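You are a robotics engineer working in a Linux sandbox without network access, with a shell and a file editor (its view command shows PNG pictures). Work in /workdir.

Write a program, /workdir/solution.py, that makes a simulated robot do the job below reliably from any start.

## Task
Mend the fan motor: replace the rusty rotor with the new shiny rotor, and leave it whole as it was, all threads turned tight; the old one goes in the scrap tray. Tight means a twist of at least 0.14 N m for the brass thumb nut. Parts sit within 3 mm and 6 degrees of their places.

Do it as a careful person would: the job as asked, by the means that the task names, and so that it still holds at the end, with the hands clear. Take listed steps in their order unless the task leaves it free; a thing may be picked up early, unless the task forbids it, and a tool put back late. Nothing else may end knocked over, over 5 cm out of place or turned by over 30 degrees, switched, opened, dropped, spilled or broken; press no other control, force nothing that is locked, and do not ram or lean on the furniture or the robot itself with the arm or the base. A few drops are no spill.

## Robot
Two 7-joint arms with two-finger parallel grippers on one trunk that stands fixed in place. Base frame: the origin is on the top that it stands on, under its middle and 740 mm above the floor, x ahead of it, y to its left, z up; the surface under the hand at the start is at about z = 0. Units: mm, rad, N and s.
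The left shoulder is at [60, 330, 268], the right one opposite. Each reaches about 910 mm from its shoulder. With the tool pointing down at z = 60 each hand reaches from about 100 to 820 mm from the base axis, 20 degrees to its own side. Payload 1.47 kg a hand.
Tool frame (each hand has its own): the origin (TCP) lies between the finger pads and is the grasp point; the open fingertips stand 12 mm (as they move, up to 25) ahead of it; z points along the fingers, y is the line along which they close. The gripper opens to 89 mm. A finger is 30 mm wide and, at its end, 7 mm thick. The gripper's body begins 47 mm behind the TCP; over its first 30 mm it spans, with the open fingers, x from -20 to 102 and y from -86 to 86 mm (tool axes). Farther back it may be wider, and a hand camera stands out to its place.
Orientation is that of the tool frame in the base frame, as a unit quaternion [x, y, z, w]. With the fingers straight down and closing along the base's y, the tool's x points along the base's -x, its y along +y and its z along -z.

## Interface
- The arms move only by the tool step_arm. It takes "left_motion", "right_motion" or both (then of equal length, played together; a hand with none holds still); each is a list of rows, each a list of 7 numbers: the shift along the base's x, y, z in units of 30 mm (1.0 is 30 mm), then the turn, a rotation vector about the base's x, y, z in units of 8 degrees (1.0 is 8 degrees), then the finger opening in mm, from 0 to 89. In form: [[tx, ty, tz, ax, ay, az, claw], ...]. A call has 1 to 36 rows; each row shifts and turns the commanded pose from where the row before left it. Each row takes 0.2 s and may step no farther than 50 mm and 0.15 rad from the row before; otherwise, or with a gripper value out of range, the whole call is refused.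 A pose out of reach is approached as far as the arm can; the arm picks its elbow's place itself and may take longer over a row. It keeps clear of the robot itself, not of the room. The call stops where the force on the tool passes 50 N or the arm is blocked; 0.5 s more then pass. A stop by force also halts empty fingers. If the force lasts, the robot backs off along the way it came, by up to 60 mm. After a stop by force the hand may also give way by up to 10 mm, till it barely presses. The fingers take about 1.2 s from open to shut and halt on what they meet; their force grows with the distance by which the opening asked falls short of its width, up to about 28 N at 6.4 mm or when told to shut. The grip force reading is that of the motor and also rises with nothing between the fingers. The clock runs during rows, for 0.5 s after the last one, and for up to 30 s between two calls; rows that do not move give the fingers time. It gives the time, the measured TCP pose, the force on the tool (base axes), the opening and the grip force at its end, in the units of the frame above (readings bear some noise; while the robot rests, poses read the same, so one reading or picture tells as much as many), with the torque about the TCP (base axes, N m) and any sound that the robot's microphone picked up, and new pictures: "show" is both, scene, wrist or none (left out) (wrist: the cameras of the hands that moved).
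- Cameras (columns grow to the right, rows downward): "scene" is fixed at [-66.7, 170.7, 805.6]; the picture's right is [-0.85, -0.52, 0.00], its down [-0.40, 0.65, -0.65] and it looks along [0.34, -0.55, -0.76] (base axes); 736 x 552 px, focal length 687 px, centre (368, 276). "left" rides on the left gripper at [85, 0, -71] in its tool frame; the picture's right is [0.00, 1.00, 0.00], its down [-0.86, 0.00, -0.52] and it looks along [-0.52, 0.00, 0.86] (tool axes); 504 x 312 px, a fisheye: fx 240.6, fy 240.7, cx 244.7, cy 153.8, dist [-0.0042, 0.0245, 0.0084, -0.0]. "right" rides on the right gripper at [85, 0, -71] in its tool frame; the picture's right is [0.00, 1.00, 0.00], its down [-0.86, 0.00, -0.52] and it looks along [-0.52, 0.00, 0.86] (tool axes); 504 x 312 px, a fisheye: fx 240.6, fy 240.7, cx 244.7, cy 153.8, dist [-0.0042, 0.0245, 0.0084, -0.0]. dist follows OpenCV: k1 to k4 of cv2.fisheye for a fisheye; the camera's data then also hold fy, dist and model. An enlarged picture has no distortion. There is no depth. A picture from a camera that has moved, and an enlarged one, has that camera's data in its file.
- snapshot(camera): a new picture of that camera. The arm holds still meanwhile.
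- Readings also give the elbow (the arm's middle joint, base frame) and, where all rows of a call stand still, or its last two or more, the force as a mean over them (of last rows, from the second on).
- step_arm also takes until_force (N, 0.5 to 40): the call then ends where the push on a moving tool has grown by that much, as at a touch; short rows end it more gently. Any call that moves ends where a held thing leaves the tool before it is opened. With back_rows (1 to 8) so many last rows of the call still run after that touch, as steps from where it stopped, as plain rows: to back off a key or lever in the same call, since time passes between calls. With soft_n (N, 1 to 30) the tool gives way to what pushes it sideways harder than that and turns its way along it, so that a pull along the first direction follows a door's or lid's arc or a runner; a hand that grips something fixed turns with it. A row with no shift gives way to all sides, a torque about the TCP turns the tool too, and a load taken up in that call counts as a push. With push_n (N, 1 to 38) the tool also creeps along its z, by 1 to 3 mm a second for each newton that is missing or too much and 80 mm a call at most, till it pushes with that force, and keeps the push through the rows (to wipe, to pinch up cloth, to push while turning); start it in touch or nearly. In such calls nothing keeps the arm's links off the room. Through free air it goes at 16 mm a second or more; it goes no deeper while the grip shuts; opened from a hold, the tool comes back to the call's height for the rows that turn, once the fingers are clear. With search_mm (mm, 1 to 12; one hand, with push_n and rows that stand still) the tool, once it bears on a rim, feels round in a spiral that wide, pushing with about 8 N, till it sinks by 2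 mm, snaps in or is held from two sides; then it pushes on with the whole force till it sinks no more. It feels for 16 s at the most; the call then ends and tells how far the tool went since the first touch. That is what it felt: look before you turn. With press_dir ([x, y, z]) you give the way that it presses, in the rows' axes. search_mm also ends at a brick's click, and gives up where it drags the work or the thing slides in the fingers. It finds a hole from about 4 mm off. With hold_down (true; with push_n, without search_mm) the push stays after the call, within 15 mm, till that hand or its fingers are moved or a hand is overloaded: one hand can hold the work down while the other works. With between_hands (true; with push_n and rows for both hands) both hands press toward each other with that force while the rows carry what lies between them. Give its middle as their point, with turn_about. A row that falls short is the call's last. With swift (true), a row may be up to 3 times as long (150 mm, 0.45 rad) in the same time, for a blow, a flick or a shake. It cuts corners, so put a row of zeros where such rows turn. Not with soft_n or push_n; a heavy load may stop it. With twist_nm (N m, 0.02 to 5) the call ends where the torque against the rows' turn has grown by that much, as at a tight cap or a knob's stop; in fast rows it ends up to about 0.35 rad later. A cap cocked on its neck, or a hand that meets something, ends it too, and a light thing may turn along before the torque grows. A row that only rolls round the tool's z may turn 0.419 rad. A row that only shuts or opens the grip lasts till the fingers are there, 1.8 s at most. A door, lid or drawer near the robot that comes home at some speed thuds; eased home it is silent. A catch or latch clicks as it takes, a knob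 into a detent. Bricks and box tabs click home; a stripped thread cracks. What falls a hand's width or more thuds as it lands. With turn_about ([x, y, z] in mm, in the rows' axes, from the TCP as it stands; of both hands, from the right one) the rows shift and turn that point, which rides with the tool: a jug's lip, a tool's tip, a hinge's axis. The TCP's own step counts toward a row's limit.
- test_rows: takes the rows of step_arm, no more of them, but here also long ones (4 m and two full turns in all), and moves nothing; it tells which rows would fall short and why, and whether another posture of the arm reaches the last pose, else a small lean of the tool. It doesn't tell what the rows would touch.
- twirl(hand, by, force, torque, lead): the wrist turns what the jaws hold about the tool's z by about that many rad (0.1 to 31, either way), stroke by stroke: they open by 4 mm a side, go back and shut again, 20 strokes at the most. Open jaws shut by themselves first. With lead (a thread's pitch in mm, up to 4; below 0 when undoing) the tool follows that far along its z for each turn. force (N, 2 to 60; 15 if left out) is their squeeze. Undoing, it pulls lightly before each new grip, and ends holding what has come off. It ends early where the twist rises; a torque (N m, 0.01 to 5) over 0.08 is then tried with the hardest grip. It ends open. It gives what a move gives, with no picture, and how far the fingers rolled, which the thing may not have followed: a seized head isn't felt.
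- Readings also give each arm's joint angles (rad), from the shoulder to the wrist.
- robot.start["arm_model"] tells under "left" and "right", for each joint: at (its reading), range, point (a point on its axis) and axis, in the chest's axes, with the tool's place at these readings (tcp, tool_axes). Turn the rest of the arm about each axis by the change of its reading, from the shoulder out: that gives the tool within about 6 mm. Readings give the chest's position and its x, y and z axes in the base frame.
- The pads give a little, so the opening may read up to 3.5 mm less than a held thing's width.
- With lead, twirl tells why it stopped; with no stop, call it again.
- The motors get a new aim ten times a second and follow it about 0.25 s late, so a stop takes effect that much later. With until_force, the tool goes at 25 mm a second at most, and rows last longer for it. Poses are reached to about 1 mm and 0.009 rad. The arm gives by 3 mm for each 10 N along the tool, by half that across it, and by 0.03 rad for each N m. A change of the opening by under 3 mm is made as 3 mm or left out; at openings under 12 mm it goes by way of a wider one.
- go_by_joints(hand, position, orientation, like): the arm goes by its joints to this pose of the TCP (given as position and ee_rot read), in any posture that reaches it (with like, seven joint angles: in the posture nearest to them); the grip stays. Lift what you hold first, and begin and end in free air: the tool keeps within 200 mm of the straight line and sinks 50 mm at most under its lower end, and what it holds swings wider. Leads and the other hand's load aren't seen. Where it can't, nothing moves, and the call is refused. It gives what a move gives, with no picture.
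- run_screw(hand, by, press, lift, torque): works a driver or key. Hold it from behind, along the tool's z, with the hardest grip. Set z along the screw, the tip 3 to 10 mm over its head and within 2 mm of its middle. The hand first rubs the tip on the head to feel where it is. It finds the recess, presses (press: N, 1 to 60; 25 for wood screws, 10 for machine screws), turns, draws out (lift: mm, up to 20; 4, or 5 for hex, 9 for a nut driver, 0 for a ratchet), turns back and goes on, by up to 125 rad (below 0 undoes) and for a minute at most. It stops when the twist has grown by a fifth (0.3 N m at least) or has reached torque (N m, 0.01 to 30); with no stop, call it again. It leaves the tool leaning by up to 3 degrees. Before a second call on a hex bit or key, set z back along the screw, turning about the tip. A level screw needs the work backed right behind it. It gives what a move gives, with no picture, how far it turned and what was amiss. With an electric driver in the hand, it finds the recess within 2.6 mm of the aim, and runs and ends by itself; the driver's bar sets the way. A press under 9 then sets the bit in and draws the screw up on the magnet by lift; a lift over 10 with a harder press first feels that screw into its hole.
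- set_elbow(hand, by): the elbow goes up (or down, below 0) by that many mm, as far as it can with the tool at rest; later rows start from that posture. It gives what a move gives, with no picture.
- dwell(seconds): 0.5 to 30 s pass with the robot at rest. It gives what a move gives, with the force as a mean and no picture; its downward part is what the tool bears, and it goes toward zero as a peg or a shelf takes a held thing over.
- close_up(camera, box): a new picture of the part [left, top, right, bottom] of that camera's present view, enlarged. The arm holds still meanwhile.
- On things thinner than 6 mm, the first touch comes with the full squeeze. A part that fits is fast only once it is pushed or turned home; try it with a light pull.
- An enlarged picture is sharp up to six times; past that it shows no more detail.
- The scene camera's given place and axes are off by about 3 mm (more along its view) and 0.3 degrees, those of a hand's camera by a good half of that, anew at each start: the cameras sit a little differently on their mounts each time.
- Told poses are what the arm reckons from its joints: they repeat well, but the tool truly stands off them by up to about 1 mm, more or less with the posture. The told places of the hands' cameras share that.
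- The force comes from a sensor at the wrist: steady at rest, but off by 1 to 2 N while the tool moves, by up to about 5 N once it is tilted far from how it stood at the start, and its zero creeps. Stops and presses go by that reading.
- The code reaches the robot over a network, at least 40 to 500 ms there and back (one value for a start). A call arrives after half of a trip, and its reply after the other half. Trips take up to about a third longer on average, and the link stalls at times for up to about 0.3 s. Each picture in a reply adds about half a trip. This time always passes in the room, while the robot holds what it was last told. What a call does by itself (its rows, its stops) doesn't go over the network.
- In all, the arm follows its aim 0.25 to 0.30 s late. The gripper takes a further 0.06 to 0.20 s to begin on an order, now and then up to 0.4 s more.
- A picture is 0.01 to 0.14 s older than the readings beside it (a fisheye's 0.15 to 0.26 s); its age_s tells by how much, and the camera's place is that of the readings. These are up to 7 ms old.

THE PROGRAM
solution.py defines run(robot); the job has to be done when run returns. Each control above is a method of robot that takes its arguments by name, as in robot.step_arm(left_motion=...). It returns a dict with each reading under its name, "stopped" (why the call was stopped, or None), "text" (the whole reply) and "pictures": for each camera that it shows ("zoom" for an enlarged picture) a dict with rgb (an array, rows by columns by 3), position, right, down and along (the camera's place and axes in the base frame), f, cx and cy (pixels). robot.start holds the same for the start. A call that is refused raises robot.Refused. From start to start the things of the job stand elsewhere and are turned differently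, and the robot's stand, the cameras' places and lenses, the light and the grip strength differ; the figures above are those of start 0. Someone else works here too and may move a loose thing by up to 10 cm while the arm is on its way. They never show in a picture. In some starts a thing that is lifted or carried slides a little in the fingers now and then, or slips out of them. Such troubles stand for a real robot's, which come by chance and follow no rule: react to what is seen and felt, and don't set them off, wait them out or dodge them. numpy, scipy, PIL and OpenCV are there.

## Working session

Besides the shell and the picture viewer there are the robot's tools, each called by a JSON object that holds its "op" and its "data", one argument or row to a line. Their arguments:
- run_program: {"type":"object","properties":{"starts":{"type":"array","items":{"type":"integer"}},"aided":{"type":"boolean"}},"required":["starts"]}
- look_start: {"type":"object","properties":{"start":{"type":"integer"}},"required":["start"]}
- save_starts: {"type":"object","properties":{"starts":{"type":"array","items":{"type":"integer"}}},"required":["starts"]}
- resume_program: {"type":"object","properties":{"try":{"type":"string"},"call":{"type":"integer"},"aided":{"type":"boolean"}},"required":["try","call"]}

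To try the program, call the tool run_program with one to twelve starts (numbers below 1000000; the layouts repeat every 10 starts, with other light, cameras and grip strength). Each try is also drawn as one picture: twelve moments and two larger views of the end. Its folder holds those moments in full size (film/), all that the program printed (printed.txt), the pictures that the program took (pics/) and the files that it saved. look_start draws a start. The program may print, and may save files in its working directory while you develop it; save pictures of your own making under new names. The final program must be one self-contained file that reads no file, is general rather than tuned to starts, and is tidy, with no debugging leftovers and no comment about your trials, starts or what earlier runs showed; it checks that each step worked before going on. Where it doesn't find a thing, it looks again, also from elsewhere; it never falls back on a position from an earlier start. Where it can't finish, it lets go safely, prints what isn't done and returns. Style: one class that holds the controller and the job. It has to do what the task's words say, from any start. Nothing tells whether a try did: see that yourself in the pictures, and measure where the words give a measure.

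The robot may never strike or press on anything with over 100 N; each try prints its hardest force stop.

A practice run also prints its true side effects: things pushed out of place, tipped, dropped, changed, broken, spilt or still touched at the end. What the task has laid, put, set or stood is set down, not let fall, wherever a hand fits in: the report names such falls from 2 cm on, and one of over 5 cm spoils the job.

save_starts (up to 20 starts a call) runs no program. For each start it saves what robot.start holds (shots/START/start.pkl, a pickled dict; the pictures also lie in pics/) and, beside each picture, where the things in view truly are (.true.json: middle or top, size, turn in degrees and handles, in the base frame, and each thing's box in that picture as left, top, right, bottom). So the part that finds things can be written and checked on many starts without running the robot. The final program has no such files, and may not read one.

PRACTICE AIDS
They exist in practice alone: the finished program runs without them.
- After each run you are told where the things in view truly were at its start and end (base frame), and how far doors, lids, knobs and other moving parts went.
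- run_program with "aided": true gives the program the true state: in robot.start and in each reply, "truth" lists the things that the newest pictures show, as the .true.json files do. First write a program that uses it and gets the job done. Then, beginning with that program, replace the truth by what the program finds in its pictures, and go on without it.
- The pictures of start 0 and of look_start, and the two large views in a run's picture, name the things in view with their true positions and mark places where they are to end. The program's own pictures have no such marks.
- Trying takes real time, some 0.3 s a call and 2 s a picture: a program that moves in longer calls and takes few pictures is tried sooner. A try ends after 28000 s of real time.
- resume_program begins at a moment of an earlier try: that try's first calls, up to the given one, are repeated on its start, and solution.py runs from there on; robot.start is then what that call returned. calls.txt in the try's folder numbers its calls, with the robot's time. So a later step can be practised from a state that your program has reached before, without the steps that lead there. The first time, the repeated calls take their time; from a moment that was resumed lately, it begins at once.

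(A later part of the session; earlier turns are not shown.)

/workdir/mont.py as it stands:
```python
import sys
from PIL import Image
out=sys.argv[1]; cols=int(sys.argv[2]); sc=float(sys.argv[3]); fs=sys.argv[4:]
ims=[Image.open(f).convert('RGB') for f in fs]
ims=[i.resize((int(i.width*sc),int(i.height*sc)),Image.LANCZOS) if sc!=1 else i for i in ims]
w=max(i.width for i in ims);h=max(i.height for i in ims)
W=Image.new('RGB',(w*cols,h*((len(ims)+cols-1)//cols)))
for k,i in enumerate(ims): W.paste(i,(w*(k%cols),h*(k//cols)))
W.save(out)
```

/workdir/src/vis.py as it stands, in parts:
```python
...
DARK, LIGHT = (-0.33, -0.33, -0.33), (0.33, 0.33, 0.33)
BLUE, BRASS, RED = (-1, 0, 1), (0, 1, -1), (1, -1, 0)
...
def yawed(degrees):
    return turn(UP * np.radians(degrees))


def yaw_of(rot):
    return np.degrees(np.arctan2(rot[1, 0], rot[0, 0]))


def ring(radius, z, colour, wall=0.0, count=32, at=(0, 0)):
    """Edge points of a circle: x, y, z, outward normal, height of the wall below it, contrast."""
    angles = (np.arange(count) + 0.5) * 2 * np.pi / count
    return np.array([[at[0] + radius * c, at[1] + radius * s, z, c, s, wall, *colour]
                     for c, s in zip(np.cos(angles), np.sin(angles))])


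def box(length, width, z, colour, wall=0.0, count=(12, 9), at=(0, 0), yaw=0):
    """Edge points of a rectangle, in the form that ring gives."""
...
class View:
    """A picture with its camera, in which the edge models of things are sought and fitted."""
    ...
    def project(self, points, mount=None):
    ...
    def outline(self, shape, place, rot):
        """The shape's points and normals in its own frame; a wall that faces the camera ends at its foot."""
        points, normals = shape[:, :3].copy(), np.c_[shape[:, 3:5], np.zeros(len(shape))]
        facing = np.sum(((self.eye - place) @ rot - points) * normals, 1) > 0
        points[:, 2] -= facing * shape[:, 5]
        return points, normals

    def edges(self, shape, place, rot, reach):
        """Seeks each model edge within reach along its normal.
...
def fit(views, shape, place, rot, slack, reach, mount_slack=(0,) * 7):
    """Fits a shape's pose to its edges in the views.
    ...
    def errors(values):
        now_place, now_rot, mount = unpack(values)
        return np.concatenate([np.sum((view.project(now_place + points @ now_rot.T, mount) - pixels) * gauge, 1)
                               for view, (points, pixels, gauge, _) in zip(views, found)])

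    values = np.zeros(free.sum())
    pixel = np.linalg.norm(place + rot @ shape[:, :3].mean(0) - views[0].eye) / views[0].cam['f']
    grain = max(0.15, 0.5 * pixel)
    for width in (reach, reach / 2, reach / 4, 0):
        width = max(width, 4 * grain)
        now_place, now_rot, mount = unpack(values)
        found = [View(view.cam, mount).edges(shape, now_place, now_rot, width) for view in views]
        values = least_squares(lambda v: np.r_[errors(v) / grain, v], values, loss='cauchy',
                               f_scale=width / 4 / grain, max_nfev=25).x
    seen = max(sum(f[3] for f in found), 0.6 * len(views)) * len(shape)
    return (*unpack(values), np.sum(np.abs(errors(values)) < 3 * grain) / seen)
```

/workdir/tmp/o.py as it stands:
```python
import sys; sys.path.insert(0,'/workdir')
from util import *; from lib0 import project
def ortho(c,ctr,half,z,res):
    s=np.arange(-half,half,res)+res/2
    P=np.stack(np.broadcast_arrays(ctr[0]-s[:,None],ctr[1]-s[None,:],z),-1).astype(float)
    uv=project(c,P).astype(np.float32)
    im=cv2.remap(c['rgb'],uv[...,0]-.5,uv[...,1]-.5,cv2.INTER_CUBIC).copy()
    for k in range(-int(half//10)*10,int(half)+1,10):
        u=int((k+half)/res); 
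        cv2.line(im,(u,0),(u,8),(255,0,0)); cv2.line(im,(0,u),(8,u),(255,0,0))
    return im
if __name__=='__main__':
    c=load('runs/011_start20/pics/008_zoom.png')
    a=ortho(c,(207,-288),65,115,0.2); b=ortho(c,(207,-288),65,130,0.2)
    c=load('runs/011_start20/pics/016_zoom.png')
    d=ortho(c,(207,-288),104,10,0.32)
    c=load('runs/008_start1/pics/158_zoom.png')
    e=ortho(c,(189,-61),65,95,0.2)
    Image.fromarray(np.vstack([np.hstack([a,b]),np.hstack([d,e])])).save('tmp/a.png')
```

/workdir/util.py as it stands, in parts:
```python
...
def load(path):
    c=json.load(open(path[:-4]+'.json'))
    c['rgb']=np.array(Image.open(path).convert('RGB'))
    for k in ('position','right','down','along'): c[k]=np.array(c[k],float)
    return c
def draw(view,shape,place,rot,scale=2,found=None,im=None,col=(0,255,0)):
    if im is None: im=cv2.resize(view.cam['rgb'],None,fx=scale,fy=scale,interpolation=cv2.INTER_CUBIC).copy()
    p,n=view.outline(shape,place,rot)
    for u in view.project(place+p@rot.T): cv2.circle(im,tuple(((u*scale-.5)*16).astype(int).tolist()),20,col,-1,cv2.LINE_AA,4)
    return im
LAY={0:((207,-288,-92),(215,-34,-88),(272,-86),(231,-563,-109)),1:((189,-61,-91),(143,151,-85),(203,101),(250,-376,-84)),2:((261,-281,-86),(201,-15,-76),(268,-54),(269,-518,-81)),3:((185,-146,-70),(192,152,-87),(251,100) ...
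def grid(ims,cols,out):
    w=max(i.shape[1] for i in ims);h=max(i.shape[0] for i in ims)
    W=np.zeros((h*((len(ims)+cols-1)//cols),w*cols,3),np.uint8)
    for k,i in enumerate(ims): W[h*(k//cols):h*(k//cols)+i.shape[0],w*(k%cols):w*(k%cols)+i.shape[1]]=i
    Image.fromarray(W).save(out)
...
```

```bash
cd /workdir && cat > tmp/t2.py <<'EOF'
import sys,glob,time; sys.path[:0]=['/workdir','/workdir/src']
from util import *; from vis import *
PLATE=box(160,120,10,BLUE,wall=10)
SLOTS=np.vstack([box(14,6,115,DARK,count=(3,1),at=(24,0),yaw=30+60*k) for k in range(6)])
def NUT(at): return np.vstack([ring(10.9,130,BRASS,wall=8,at=at),ring(3.2,130,DARK,count=10,at=at)])
BUSH=ring(7.4,132,BRASS,count=16)
ims=[]
for s in (20,21,22,23,24,25,26,28,19,13,9):
    fs=sorted(glob.glob(f'runs/011_start{s}/pics/*_zoom.png'))
    L=LAY[s%10]; mount=np.zeros(7)
    V=[View(load(f),mount) for f in fs]
    p=np.array([*L[0][:2],0.]); R=yawed(L[0][2])
    TOP=np.vstack([SLOTS,NUT((48,0)),NUT((-48,0))])
    t=time.time()
    ps=[fit([v],TOP,p,R,(5,5,5,0,0,.1),4) for v in V]
    print(s,len(V),'single',[(q[0]-p).round(1).tolist() for q in ps[:3]],[round(q[3],2) for q in ps])
    p1,R1,m,q=fit(V[:3],TOP,np.mean([q[0] for q in ps[:3]],0)*[1,1,0],ps[0][1],(5,5,0,0,0,.1),4,(3,3,4,.006,.006,.006,.01))
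    print('   ',(p1-p).round(2),'%.2f'%(yaw_of(R1)-L[0][2]),'mount',m[:3],np.degrees(m[3:6]),'f%.2f%%'%(100*m[6]),'q%.2f'%q,'%.1fs'%(time.time()-t))
    V=[View(v.cam,m) for v in V]
    for nm,sh in (('slots',SLOTS),('nutA',NUT((48,0))),('nutB',NUT((-48,0))),('plate',PLATE)):
        o=[fit([v],sh,p1,R1,(3,3,3 if nm in('slots','plate') else 0,0,0,.05 if nm in('slots','plate') else 0),2) for v in V]
        if s<23: print('      ',nm,[((q[0]-p1)@R1).round(2).tolist()+[round(float(q[3]),2)] for q in o])
    if s<22:
        for v in V[:4]: ims.append(draw(v,np.vstack([TOP,PLATE,BUSH]),p1,R1,1))
grid(ims,4,'tmp/a.png')
EOF
python tmp/t2.py
```

```text
20 5 single [[1.3, -2.3, -3.8], [1.8, 0.3, -4.1], [-1.8, -2.2, -4.6]] [np.float64(0.89), np.float64(0.78), np.float64(0.68), np.float64(0.87), np.float64(0.87)]
    [ 0.04 -0.92  0.  ] 0.07 mount [-2.14  3.78  6.96] [0.32 0.05 0.18] f-5.01% q0.79 0.2s
       slots [[-0.08, 0.08, 0.8, 0.94], [-0.21, 0.01, 0.57, 0.92], [-0.11, -0.18, -0.71, 0.92], [0.3, 0.48, -0.09, 0.94], [0.25, 0.48, -0.09, 0.94]]
       nutA [[-0.16, 0.12, 0.0, 0.88], [-0.5, -0.1, 0.0, 0.79], [0.08, -0.09, 0.0, 0.71], [-0.01, 0.69, 0.0, 0.9], [-0.12, 0.63, 0.0, 0.88]]
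       nutB [[-0.25, 0.04, 0.0, 0.93], [0.04, 0.09, 0.0, 0.67], [0.54, 0.01, 0.0, 0.5], [-0.1, 0.71, 0.0, 0.86], [-0.14, 0.7, 0.0, 0.86]]
       plate [[-0.58, 1.99, 4.51, 0.59], [-2.5, -0.71, 2.85, 0.68], [3.04, 0.4, 2.98, 0.64], [-0.19, 3.03, 4.39, 0.71], [-0.25, 3.03, 4.34, 0.71]]
21 5 single [[0.4, -0.4, -3.9], [2.0, 0.4, -2.6], [-0.1, 1.1, -3.1]] [np.float64(0.79), np.float64(0.86), np.float64(0.88), np.float64(0.91), np.float64(0.97)]
    [1.1  0.77 0.  ] -0.28 mount [-0.67  1.07  9.79] [0.13 0.17 0.2 ] f-6.65% q0.83 0.2s
       slots [[-0.43, 0.08, 0.89, 0.88], [-0.18, -0.37, 1.5, 0.96], [0.18, -0.05, 0.67, 0.96], [-0.59, 0.75, 0.78, 0.92], [0.02, 0.42, 0.07, 1.0]]
       nutA [[-0.35, 0.14, 0.0, 0.95], [-0.08, -0.42, 0.0, 0.83], [0.09, 0.05, 0.0, 0.9], [-0.51, 0.96, 0.0, 0.88], [-0.3, 0.5, 0.0, 0.86]]
       nutB [[-0.01, -0.01, 0.0, 0.69], [-0.06, -0.0, 0.0, 0.86], [0.0, 0.05, 0.0, 0.81], [-0.38, 0.69, 0.0, 0.76], [0.7, -0.03, 0.0, 1.0]]
       plate [[-2.81, 1.44, 4.26, 0.65], [0.55, -1.93, 0.16, 0.41], [1.44, 2.2, 6.0, 0.63], [-2.75, 2.37, 4.07, 0.71], [-2.36, 1.87, 3.31, 0.9]]
22 5 single [[-0.6, 1.4, -1.1], [-1.7, -0.3, 1.4], [2.0, -0.2, -0.6]] [np.float64(0.82), np.float64(0.73), np.float64(0.65), np.float64(0.87), np.float64(0.82)]
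    [ 0.24 -0.46  0.  ] 0.32 mount [ 0.06  5.68 -1.45] [1.53 0.46 0.23] f0.47% q0.77 0.2s
       slots [[0.15, -0.24, -0.28, 0.9], [0.3, 0.1, -0.93, 0.94], [-0.63, -0.27, -2.45, 0.9], [0.24, 0.15, -2.6, 0.92], [0.28, 0.97, -0.41, 0.98]]
       nutA [[-0.11, 0.03, 0.0, 0.88], [0.04, 0.13, 0.0, 0.55], [0.05, -0.09, 0.0, 0.6], [-0.62, 1.03, 0.0, 0.83], [0.1, 0.97, 0.0, 0.69]]
       nutB [[-0.24, 0.01, 0.0, 0.93], [0.09, 0.04, 0.0, 0.62], [1.16, 0.28, 0.0, 0.57], [-0.14, 1.02, 0.0, 0.9], [-0.19, 0.12, 0.0, 0.74]]
       plate [[0.61, -1.44, 0.39, 0.33], [-0.0, 0.7, -1.03, 0.55], [0.01, -0.84, -0.52, 0.55], [0.72, 0.0, -0.36, 0.31], [0.93, 0.0, 1.0, 0.31]]
23 5 single [[0.6, 0.9, 1.4], [-0.6, 0.8, 0.9], [0.5, -0.7, 1.6]] [np.float64(0.84), np.float64(0.85), np.float64(0.85), np.float64(0.91), np.float64(0.95)]
    [-0.19  0.18  0.  ] -0.22 mount [0.1  1.39 7.42] [ 0.38 -0.11 -0.01] f-3.07% q0.84 0.1s
24 6 single [[-1.7, -1.3, 4.7], [1.0, -1.8, 4.0], [-0.7, 0.8, 3.9]] [np.float64(0.78), np.float64(0.92), np.float64(0.88), np.float64(0.84), np.float64(0.85), np.float64(0.08)]
    [-0.23 -0.39  0.  ] -21.62 mount [26.48  2.51 13.91] [  0.19 -10.72  19.23] f-4.13% q0.84 0.2s
25 5 single [[1.6, 0.2, 1.1], [0.8, 1.7, 1.0], [-0.5, -1.1, 1.3]] [np.float64(0.89), np.float64(0.77), np.float64(0.61), np.float64(0.86), np.float64(0.86)]
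    [0.25 0.52 0.  ] -0.05 mount [-1.77  1.9  11.06] [0.49 0.23 0.04] f-4.98% q0.76 0.2s
26 5 single [[0.5, 1.3, -0.1], [-1.2, 0.6, -0.3], [1.3, -0.5, 0.1]] [np.float64(0.88), np.float64(0.78), np.float64(0.7), np.float64(0.88), np.float64(0.9)]
    [-0.05  0.11  0.  ] -0.50 mount [0.37 2.29 8.74] [0.42 0.14 0.17] f-4.22% q0.79 0.2s
28 5 single [[-0.3, 0.9, -0.4], [-1.4, 1.3, 1.0], [-0.2, -0.3, 0.1]] [np.float64(0.89), np.float64(0.71), np.float64(0.85), np.float64(0.92), np.float64(0.92)]
    [-0.77  0.31  0.  ] 0.19 mount [-0.59  3.32  2.22] [0.76 0.29 0.13] f-1.06% q0.82 0.2s
19 6 single [[0.8, 1.4, -0.4], [0.1, 0.7, -0.5], [1.1, 1.2, -0.2]] [np.float64(0.74), np.float64(0.84), np.float64(0.84), np.float64(0.79), np.float64(0.77), np.float64(0.0)]
    [0.74 0.96 0.  ] -0.49 mount [0.08 2.51 3.46] [0.76 0.   0.03] f-2.18% q0.80 0.2s
       slots [[-0.32, -0.09, -0.67, 0.94], [0.09, 0.04, 0.53, 0.9], [-0.06, -0.11, 0.39, 0.88], [0.2, -0.54, -1.38, 0.94], [0.13, -0.13, -1.04, 1.0], [0.0, 0.0, 0.0, 0.0]]
       nutA [[-0.03, 0.04, 0.0, 0.79], [-0.14, 0.1, 0.0, 0.9], [0.25, 0.01, 0.0, 0.83], [0.52, -0.57, 0.0, 0.81], [-0.03, -0.06, 0.0, 0.69], [0.0, 0.0, 0.0, 0.0]]
       nutB [[-0.06, 0.48, 0.0, 0.57], [0.02, -0.03, 0.0, 0.79], [-0.08, -0.33, 0.0, 0.9], [0.31, 0.17, 0.0, 0.52], [-0.63, 0.01, 0.0, 0.6], [0.0, 0.0, 0.0, 0.0]]
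       plate [[1.47, 1.88, 1.87, 0.69], [-1.77, 1.93, 1.71, 0.68], [1.49, -1.68, 1.94, 0.68], [2.08, 1.9, 1.89, 0.79], [1.61, 1.87, 1.29, 0.79], [0.01, 1.98, -0.96, 0.4]]
13 5 single [[-1.7, 1.0, -3.8], [-0.2, -0.6, -3.9], [-0.7, 0.7, -2.6]] [np.float64(0.85), np.float64(0.86), np.float64(0.83), np.float64(0.91), np.float64(0.96)]
    [0.35 0.36 0.  ] -87.60 mount [83.87 70.51 41.89] [  0.1  -45.14  75.18] f-2.00% q0.78 0.2s
       slots [[-0.06, 0.13, 0.4, 0.96], [-0.23, -0.1, 0.77, 0.9], [0.16, 0.02, 0.42, 0.9], [0.25, 0.25, 0.72, 0.96], [-0.0, 0.5, -0.17, 0.02]]
       nutA [[-0.16, 0.19, 0.0, 0.79], [-0.08, -0.47, 0.0, 0.79], [0.08, 0.12, 0.0, 0.79], [0.27, 0.12, 0.0, 0.83], [0.0, 0.0, 0.0, 0.0]]
       nutB [[0.01, -0.12, 0.0, 0.55], [0.06, 0.04, 0.0, 0.76], [0.95, 0.09, 0.0, 0.62], [-0.06, 0.44, 0.0, 0.71], [0.0, 0.0, 0.0, 0.0]]
       plate [[-1.32, 1.42, 1.36, 0.64], [-1.03, -0.99, 1.66, 0.65], [1.58, 0.77, 1.8, 0.65], [0.02, 1.22, 2.05, 0.74], [-0.09, -0.0, -0.03, 0.02]]
9 6 single [[0.4, -1.0, -0.0], [2.3, 1.0, -0.4], [-1.2, 1.4, -0.3]] [np.float64(0.75), np.float64(0.83), np.float64(0.84), np.float64(0.78), np.float64(0.76), np.float64(0.0)]
    [0.59 1.14 0.  ] -0.38 mount [-1.4   2.52  8.58] [0.33 0.08 0.02] f-4.14% q0.80 0.2s
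       slots [[0.04, -0.18, -0.43, 0.94], [-0.15, 0.0, 0.65, 0.92], [-0.02, 0.02, 0.27, 0.9], [0.06, -0.11, -1.22, 0.94], [-0.17, -0.05, -1.09, 1.0], [0.0, 0.0, 0.0, 0.0]]
       nutA [[0.14, 0.01, 0.0, 0.79], [-0.15, 0.02, 0.0, 0.93], [0.17, 0.09, 0.0, 0.81], [0.25, -0.01, 0.0, 0.79], [-0.65, -0.03, 0.0, 0.67], [0.0, 0.0, 0.0, 0.0]]
       nutB [[0.27, 0.33, 0.0, 0.57], [-0.08, -0.02, 0.0, 0.81], [-0.08, -0.17, 0.0, 0.95], [0.17, 0.63, 0.0, 0.52], [-0.81, 0.21, 0.0, 0.64], [0.0, 0.0, 0.0, 0.0]]
       plate [[1.63, 1.85, 3.29, 0.68], [-2.08, 1.61, 2.95, 0.68], [1.55, -1.55, 3.13, 0.65], [1.6, 2.41, 3.33, 0.74], [1.08, 2.06, 2.29, 0.79], [0.0, 2.08, -2.58, 0.4]]
```

```bash
cd /workdir && python - <<'EOF'
import re
s=open('src/vis.py').read()
old=s[s.index("        values = least_squares("):s.index("    seen = max(")]
new='''        for _ in range(4):
            error = errors(values)
            slope = np.array([errors(values + 1e-3 * e) - error for e in np.eye(len(values))]) / 1e-3
            weighted = slope / (1 + (4 * error / width) ** 2) / grain ** 2
            values -= np.linalg.solve(weighted @ slope.T + np.eye(len(values)), weighted @ error + values)
'''
s=s.replace(old,new)
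open('src/vis.py','w').write(s)
EOF
cat > tmp/t3.py <<'EOF'
import sys,glob,time; sys.path[:0]=['/workdir','/workdir/src']
from util import *; from vis import *
from scipy.sparse import lil_matrix
names=['slot_z','slot_r','slot_l','slot_w','nut_r','nut_wall','hole_r','stud','pl_l','pl_w','pl_z','bush_r','bush_z','rim_r','rim_z']
g0=np.array([115,24,14,6,10.9,8,3.2,48,160,120,10,7.4,132,37.5,115.])
def shapes(g):
    d=dict(zip(names,g))
    return [np.vstack([box(d['slot_l'],d['slot_w'],d['slot_z'],DARK,count=(3,1),at=(d['slot_r'],0),yaw=30+60*k) for k in range(6)]),
     *[np.vstack([ring(d['nut_r'],130,BRASS,wall=d['nut_wall'],at=(sg*d['stud'],0)),ring(d['hole_r'],130,DARK,count=10,at=(sg*d['stud'],0))]) for sg in (1,-1)],
     box(d['pl_l'],d['pl_w'],d['pl_z'],BLUE,wall=10),ring(d['bush_r'],d['bush_z'],BRASS,count=16)]
S=(20,21,22,23,24,25,26,28,19,13)
obs=[];x0=list(g0)
for k,s in enumerate(S):
    fs=sorted(glob.glob(f'runs/011_start{s}/pics/*_zoom.png'))[:4]
    L=LAY[s%10]; p=np.array([*L[0][:2],0.]); R=yawed(L[0][2])
    for f in fs:
        v=View(load(f),np.zeros(7)); sh=shapes(g0)
        p1,R1,_,_=fit([v],np.vstack(sh[:3]),p,R,(5,5,5,0,0,.1),4)
        for j,x in enumerate(sh):
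            p2,R2,_,q=fit([v],x,p1,R1,(2,2,2,0,0,.01),4 if j==3 else 2)
            pts,nn=v.outline(x,p2,R2)
            pt,px,ga,_=v.edges(x,p2,R2,1.0)
            idx=[int(np.argmin(np.linalg.norm(pts-a,axis=1))) for a in pt]
            obs.append((k,v,j,idx,px,ga,p,R))
    x0+=[0]*10
def res(x,split=False):
    sh=shapes(x[:len(g0)]); out=[]
    for k,v,j,idx,px,ga,p,R in obs:
        a=x[len(g0)+10*k:][:10]
        pp=p+[a[0],a[1],0]; RR=R@yawed(a[2])
        pts,_=v.outline(sh[j],pp,RR)
        e=np.sum((v.project(pp+pts[idx]@RR.T,np.r_[a[3:6],np.radians(a[6:9]),a[9]/100])-px)*ga,1)/(.3 if j==3 else .2)
        out.append(e if split else np.sign(e)*np.sqrt(np.log1p(e*e)))
    if split: return out
    pr=(x[len(g0):].reshape(-1,10)/[1,1,1,1.5,1.5,2.5,.2,.2,.2,FS]).ravel()
    return np.concatenate(out+[pr,(x[:len(g0)]-g0)/3])
for FS in (0.01,1):
    r=least_squares(res,np.array(x0,float),max_nfev=25)
    print('cost',r.cost,dict(zip(names,r.x[:len(g0)].round(2).tolist())))
    print(r.x[len(g0):].reshape(-1,10))
    o=res(r.x,True)
    print([round(float(np.median(np.abs(np.concatenate([e for e,ob in zip(o,obs) if ob[2]==j])))),2) for j in range(5)])
EOF
time python tmp/t3.py
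```

```text
cost 2430.425792396685 {'slot_z': 115.72, 'slot_r': 23.96, 'slot_l': 13.71, 'slot_w': 5.74, 'nut_r': 10.69, 'nut_wall': 9.07, 'hole_r': 2.75, 'stud': 47.92, 'pl_l': 159.13, 'pl_w': 118.92, 'pl_z': 11.1, 'bush_r': 7.21, 'bush_z': 132.88, 'rim_r': 37.5, 'rim_z': 115.0}
[[-0.02 -0.94  0.06 -1.87  2.89 -2.29  0.04 -0.04  0.11 -0.  ]
 [ 1.1   0.83 -0.23 -0.2   0.71 -2.39  0.04  0.02  0.07 -0.  ]
 [ 0.19 -0.42  0.35  1.66  0.08 -0.41 -0.06  0.03  0.02 -0.  ]
 [-0.17  0.14 -0.21  0.64 -0.11  2.36 -0.07 -0.26 -0.1   0.  ]
 [ 0.07 -0.47  0.41 -1.77 -2.18  4.31  0.01  0.05  0.16  0.  ]
 [ 0.14  0.54  0.08 -1.05  0.91  2.15  0.19  0.   -0.08 -0.  ]
 [-0.07  0.07 -0.49  1.01  1.36  1.26  0.14 -0.05  0.08 -0.  ]
 [-0.76  0.31  0.13  0.44  0.56  0.64 -0.05  0.01  0.03 -0.  ]
 [ 0.72  0.97 -0.5   0.49  0.01  0.29  0.08 -0.11 -0.09  0.  ]
 [-0.69  0.14  0.02  0.42  1.44 -2.44  0.05 -0.    0.01 -0.  ]]
[0.52, 0.95, 0.94, 0.51, 0.6]
cost 2401.045031678087 {'slot_z': 115.66, 'slot_r': 23.98, 'slot_l': 13.72, 'slot_w': 5.74, 'nut_r': 10.69, 'nut_wall': 9.09, 'hole_r': 2.75, 'stud': 47.95, 'pl_l': 159.67, 'pl_w': 119.37, 'pl_z': 10.67, 'bush_r': 7.22, 'bush_z': 132.83, 'rim_r': 37.5, 'rim_z': 115.0}
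[[-0.01 -0.94  0.07 -1.81  2.57 -0.36 -0.05 -0.05  0.09 -1.02]
 [ 1.11  0.81 -0.19  0.07 -0.35  1.47 -0.27 -0.04  0.02 -2.09]
 [ 0.2  -0.42  0.35  1.64 -0.35  2.1  -0.17  0.04  0.02 -1.26]
 [-0.16  0.14 -0.21  0.63 -0.1   2.98 -0.07 -0.26 -0.1  -0.41]
 [ 0.07 -0.47  0.45 -1.76 -1.68  3.45  0.15  0.05  0.15  0.35]
 [ 0.15  0.53  0.07 -1.01  0.65  3.87  0.12 -0.01 -0.08 -0.93]
 [-0.05  0.06 -0.48  1.02  1.12  2.84  0.08 -0.04  0.08 -0.85]
 [-0.75  0.31  0.13  0.44  0.47  1.7  -0.08  0.01  0.02 -0.62]
 [ 0.72  0.97 -0.51  0.51  0.11  0.45  0.1  -0.12 -0.09 -0.19]
 [-0.68  0.14  0.02  0.45  1.25 -1.03 -0.   -0.01  0.01 -0.78]]
[0.51, 0.87, 0.91, 0.52, 0.61]
real	1m9.632s
user	1m17.662s
sys	0m0.395s
```

```bash
cd /workdir && python - <<'EOF'
import sys; sys.path[:0]=['/workdir','/workdir/tmp']
from o import *
P='runs/008_start1/pics/'
ims=[ortho(load(P+'138_zoom.png'),(189,-61),60,115.2,.2)]
c=load(P+'195_zoom.png'); ims.append(ortho(c,(203,101),60,67,.2))
c=load(P+'197_zoom.png'); ims.append(ortho(c,(203,101),60,67,.2))
c=load(P+'164_zoom.png'); ims.append(ortho(c,(189,-61),30,111,.1))
c=load(P+'215_zoom.png'); ims.append(ortho(c,(189,-61),60,95,.2))
c=load(P+'178_zoom.png'); ims.append(ortho(c,(189,-61),60,95,.2))
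grid(ims,3,'tmp/a.png')
EOF
grep -n "core\|spacer" runs/008_start1/printed.txt | cut -c1-200 | head
```

```text
10:[{'name': 'nylon spacer', 'centre': [190.0, -61.0, 103.0], 'size': [16.0, 15.0, 16.0], 'yaw': -91.0, 'tilt': 0, 'foot_top_z': [95.0, 111.0]}]
16:[{'name': 'nylon spacer', 'centre': [190.0, -61.0, 103.0], 'size': [16.0, 15.0, 16.0], 'yaw': -91.0, 'tilt': 0, 'foot_top_z': [95.0, 111.0]}]
18:spacer t 431.2 [189.3 -61.  126.4] yaw-90.2 tilt [-0.08 -0.08] F [-0.1, -0.1, 0.3] T [0.02, 0.02, 0.04] op 28.5 0.1 q [ 1.18 -0.44 -0.06  2.78 -0.04  0.81 -0.42] 
21:nylon spacer [([189.0, -61.0, 212.0], -91.0, 0, [204.0, 220.0], [16.0, 15.0, 16.0])]
24:nylon spacer [([94.0, 82.0, 18.0], -84.0, 0, [10.0, 26.0], [16.0, 15.0, 16.0])]
57:nylon spacer []
58:spacer on t 528.9 [189.8 -60.9 189.4] yaw-90.2 tilt [-0.08 -0.08] F [-0.1, 0.0, 0.7] T [0.0, 0.01, 0.04] op 0.0 21.8 q [ 1.16 -0.56 -0.04  2.66 -0.02  1.04 -0.43] stopped in row 6 (right hand): the
59:nylon spacer []
```

View /workdir/tmp/a.png

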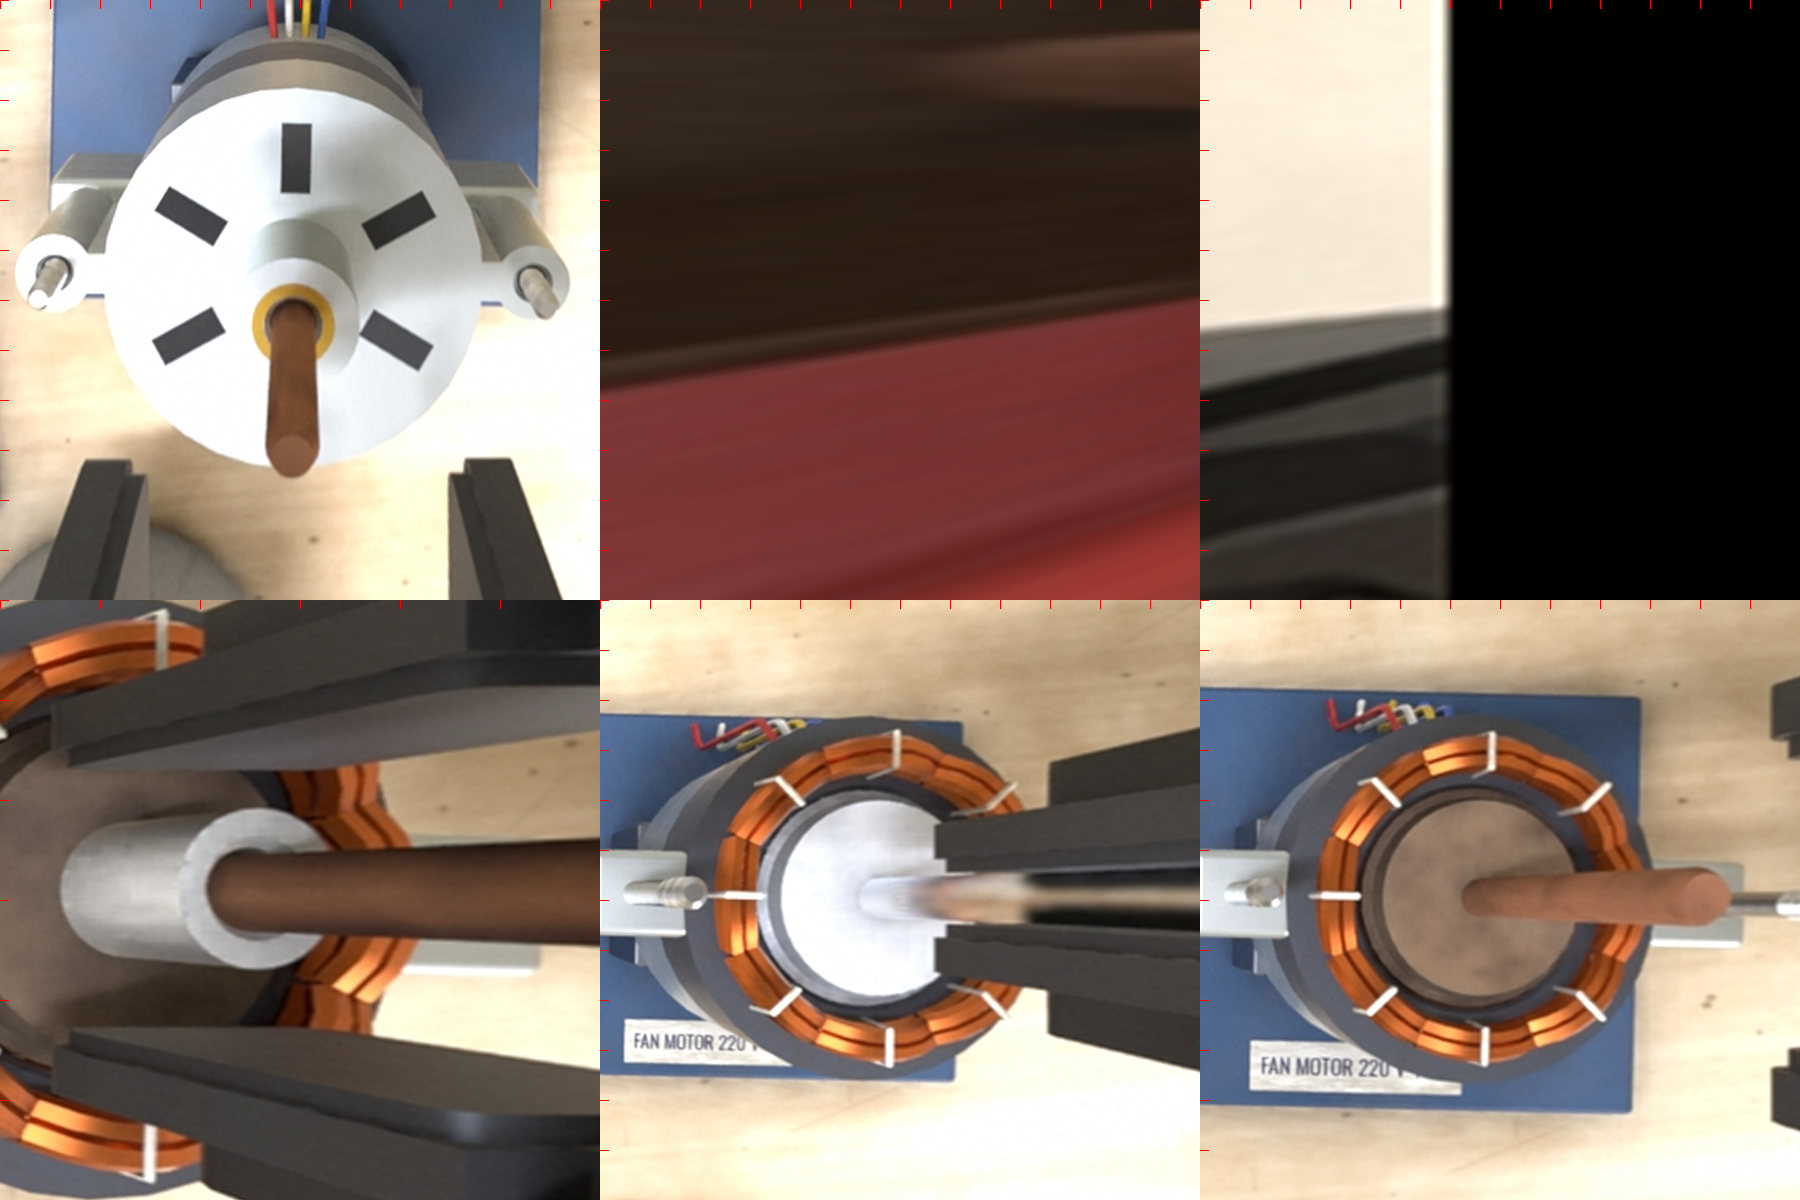

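```bash
cd /workdir && P=runs/008_start1/pics; python mont.py tmp/a.png 3 1.1 $P/200_zoom.png $P/204_zoom.png $P/207_zoom.png $P/185_zoom.png $P/189_zoom.png $P/227_zoom.png
```

```text
(no output)
```

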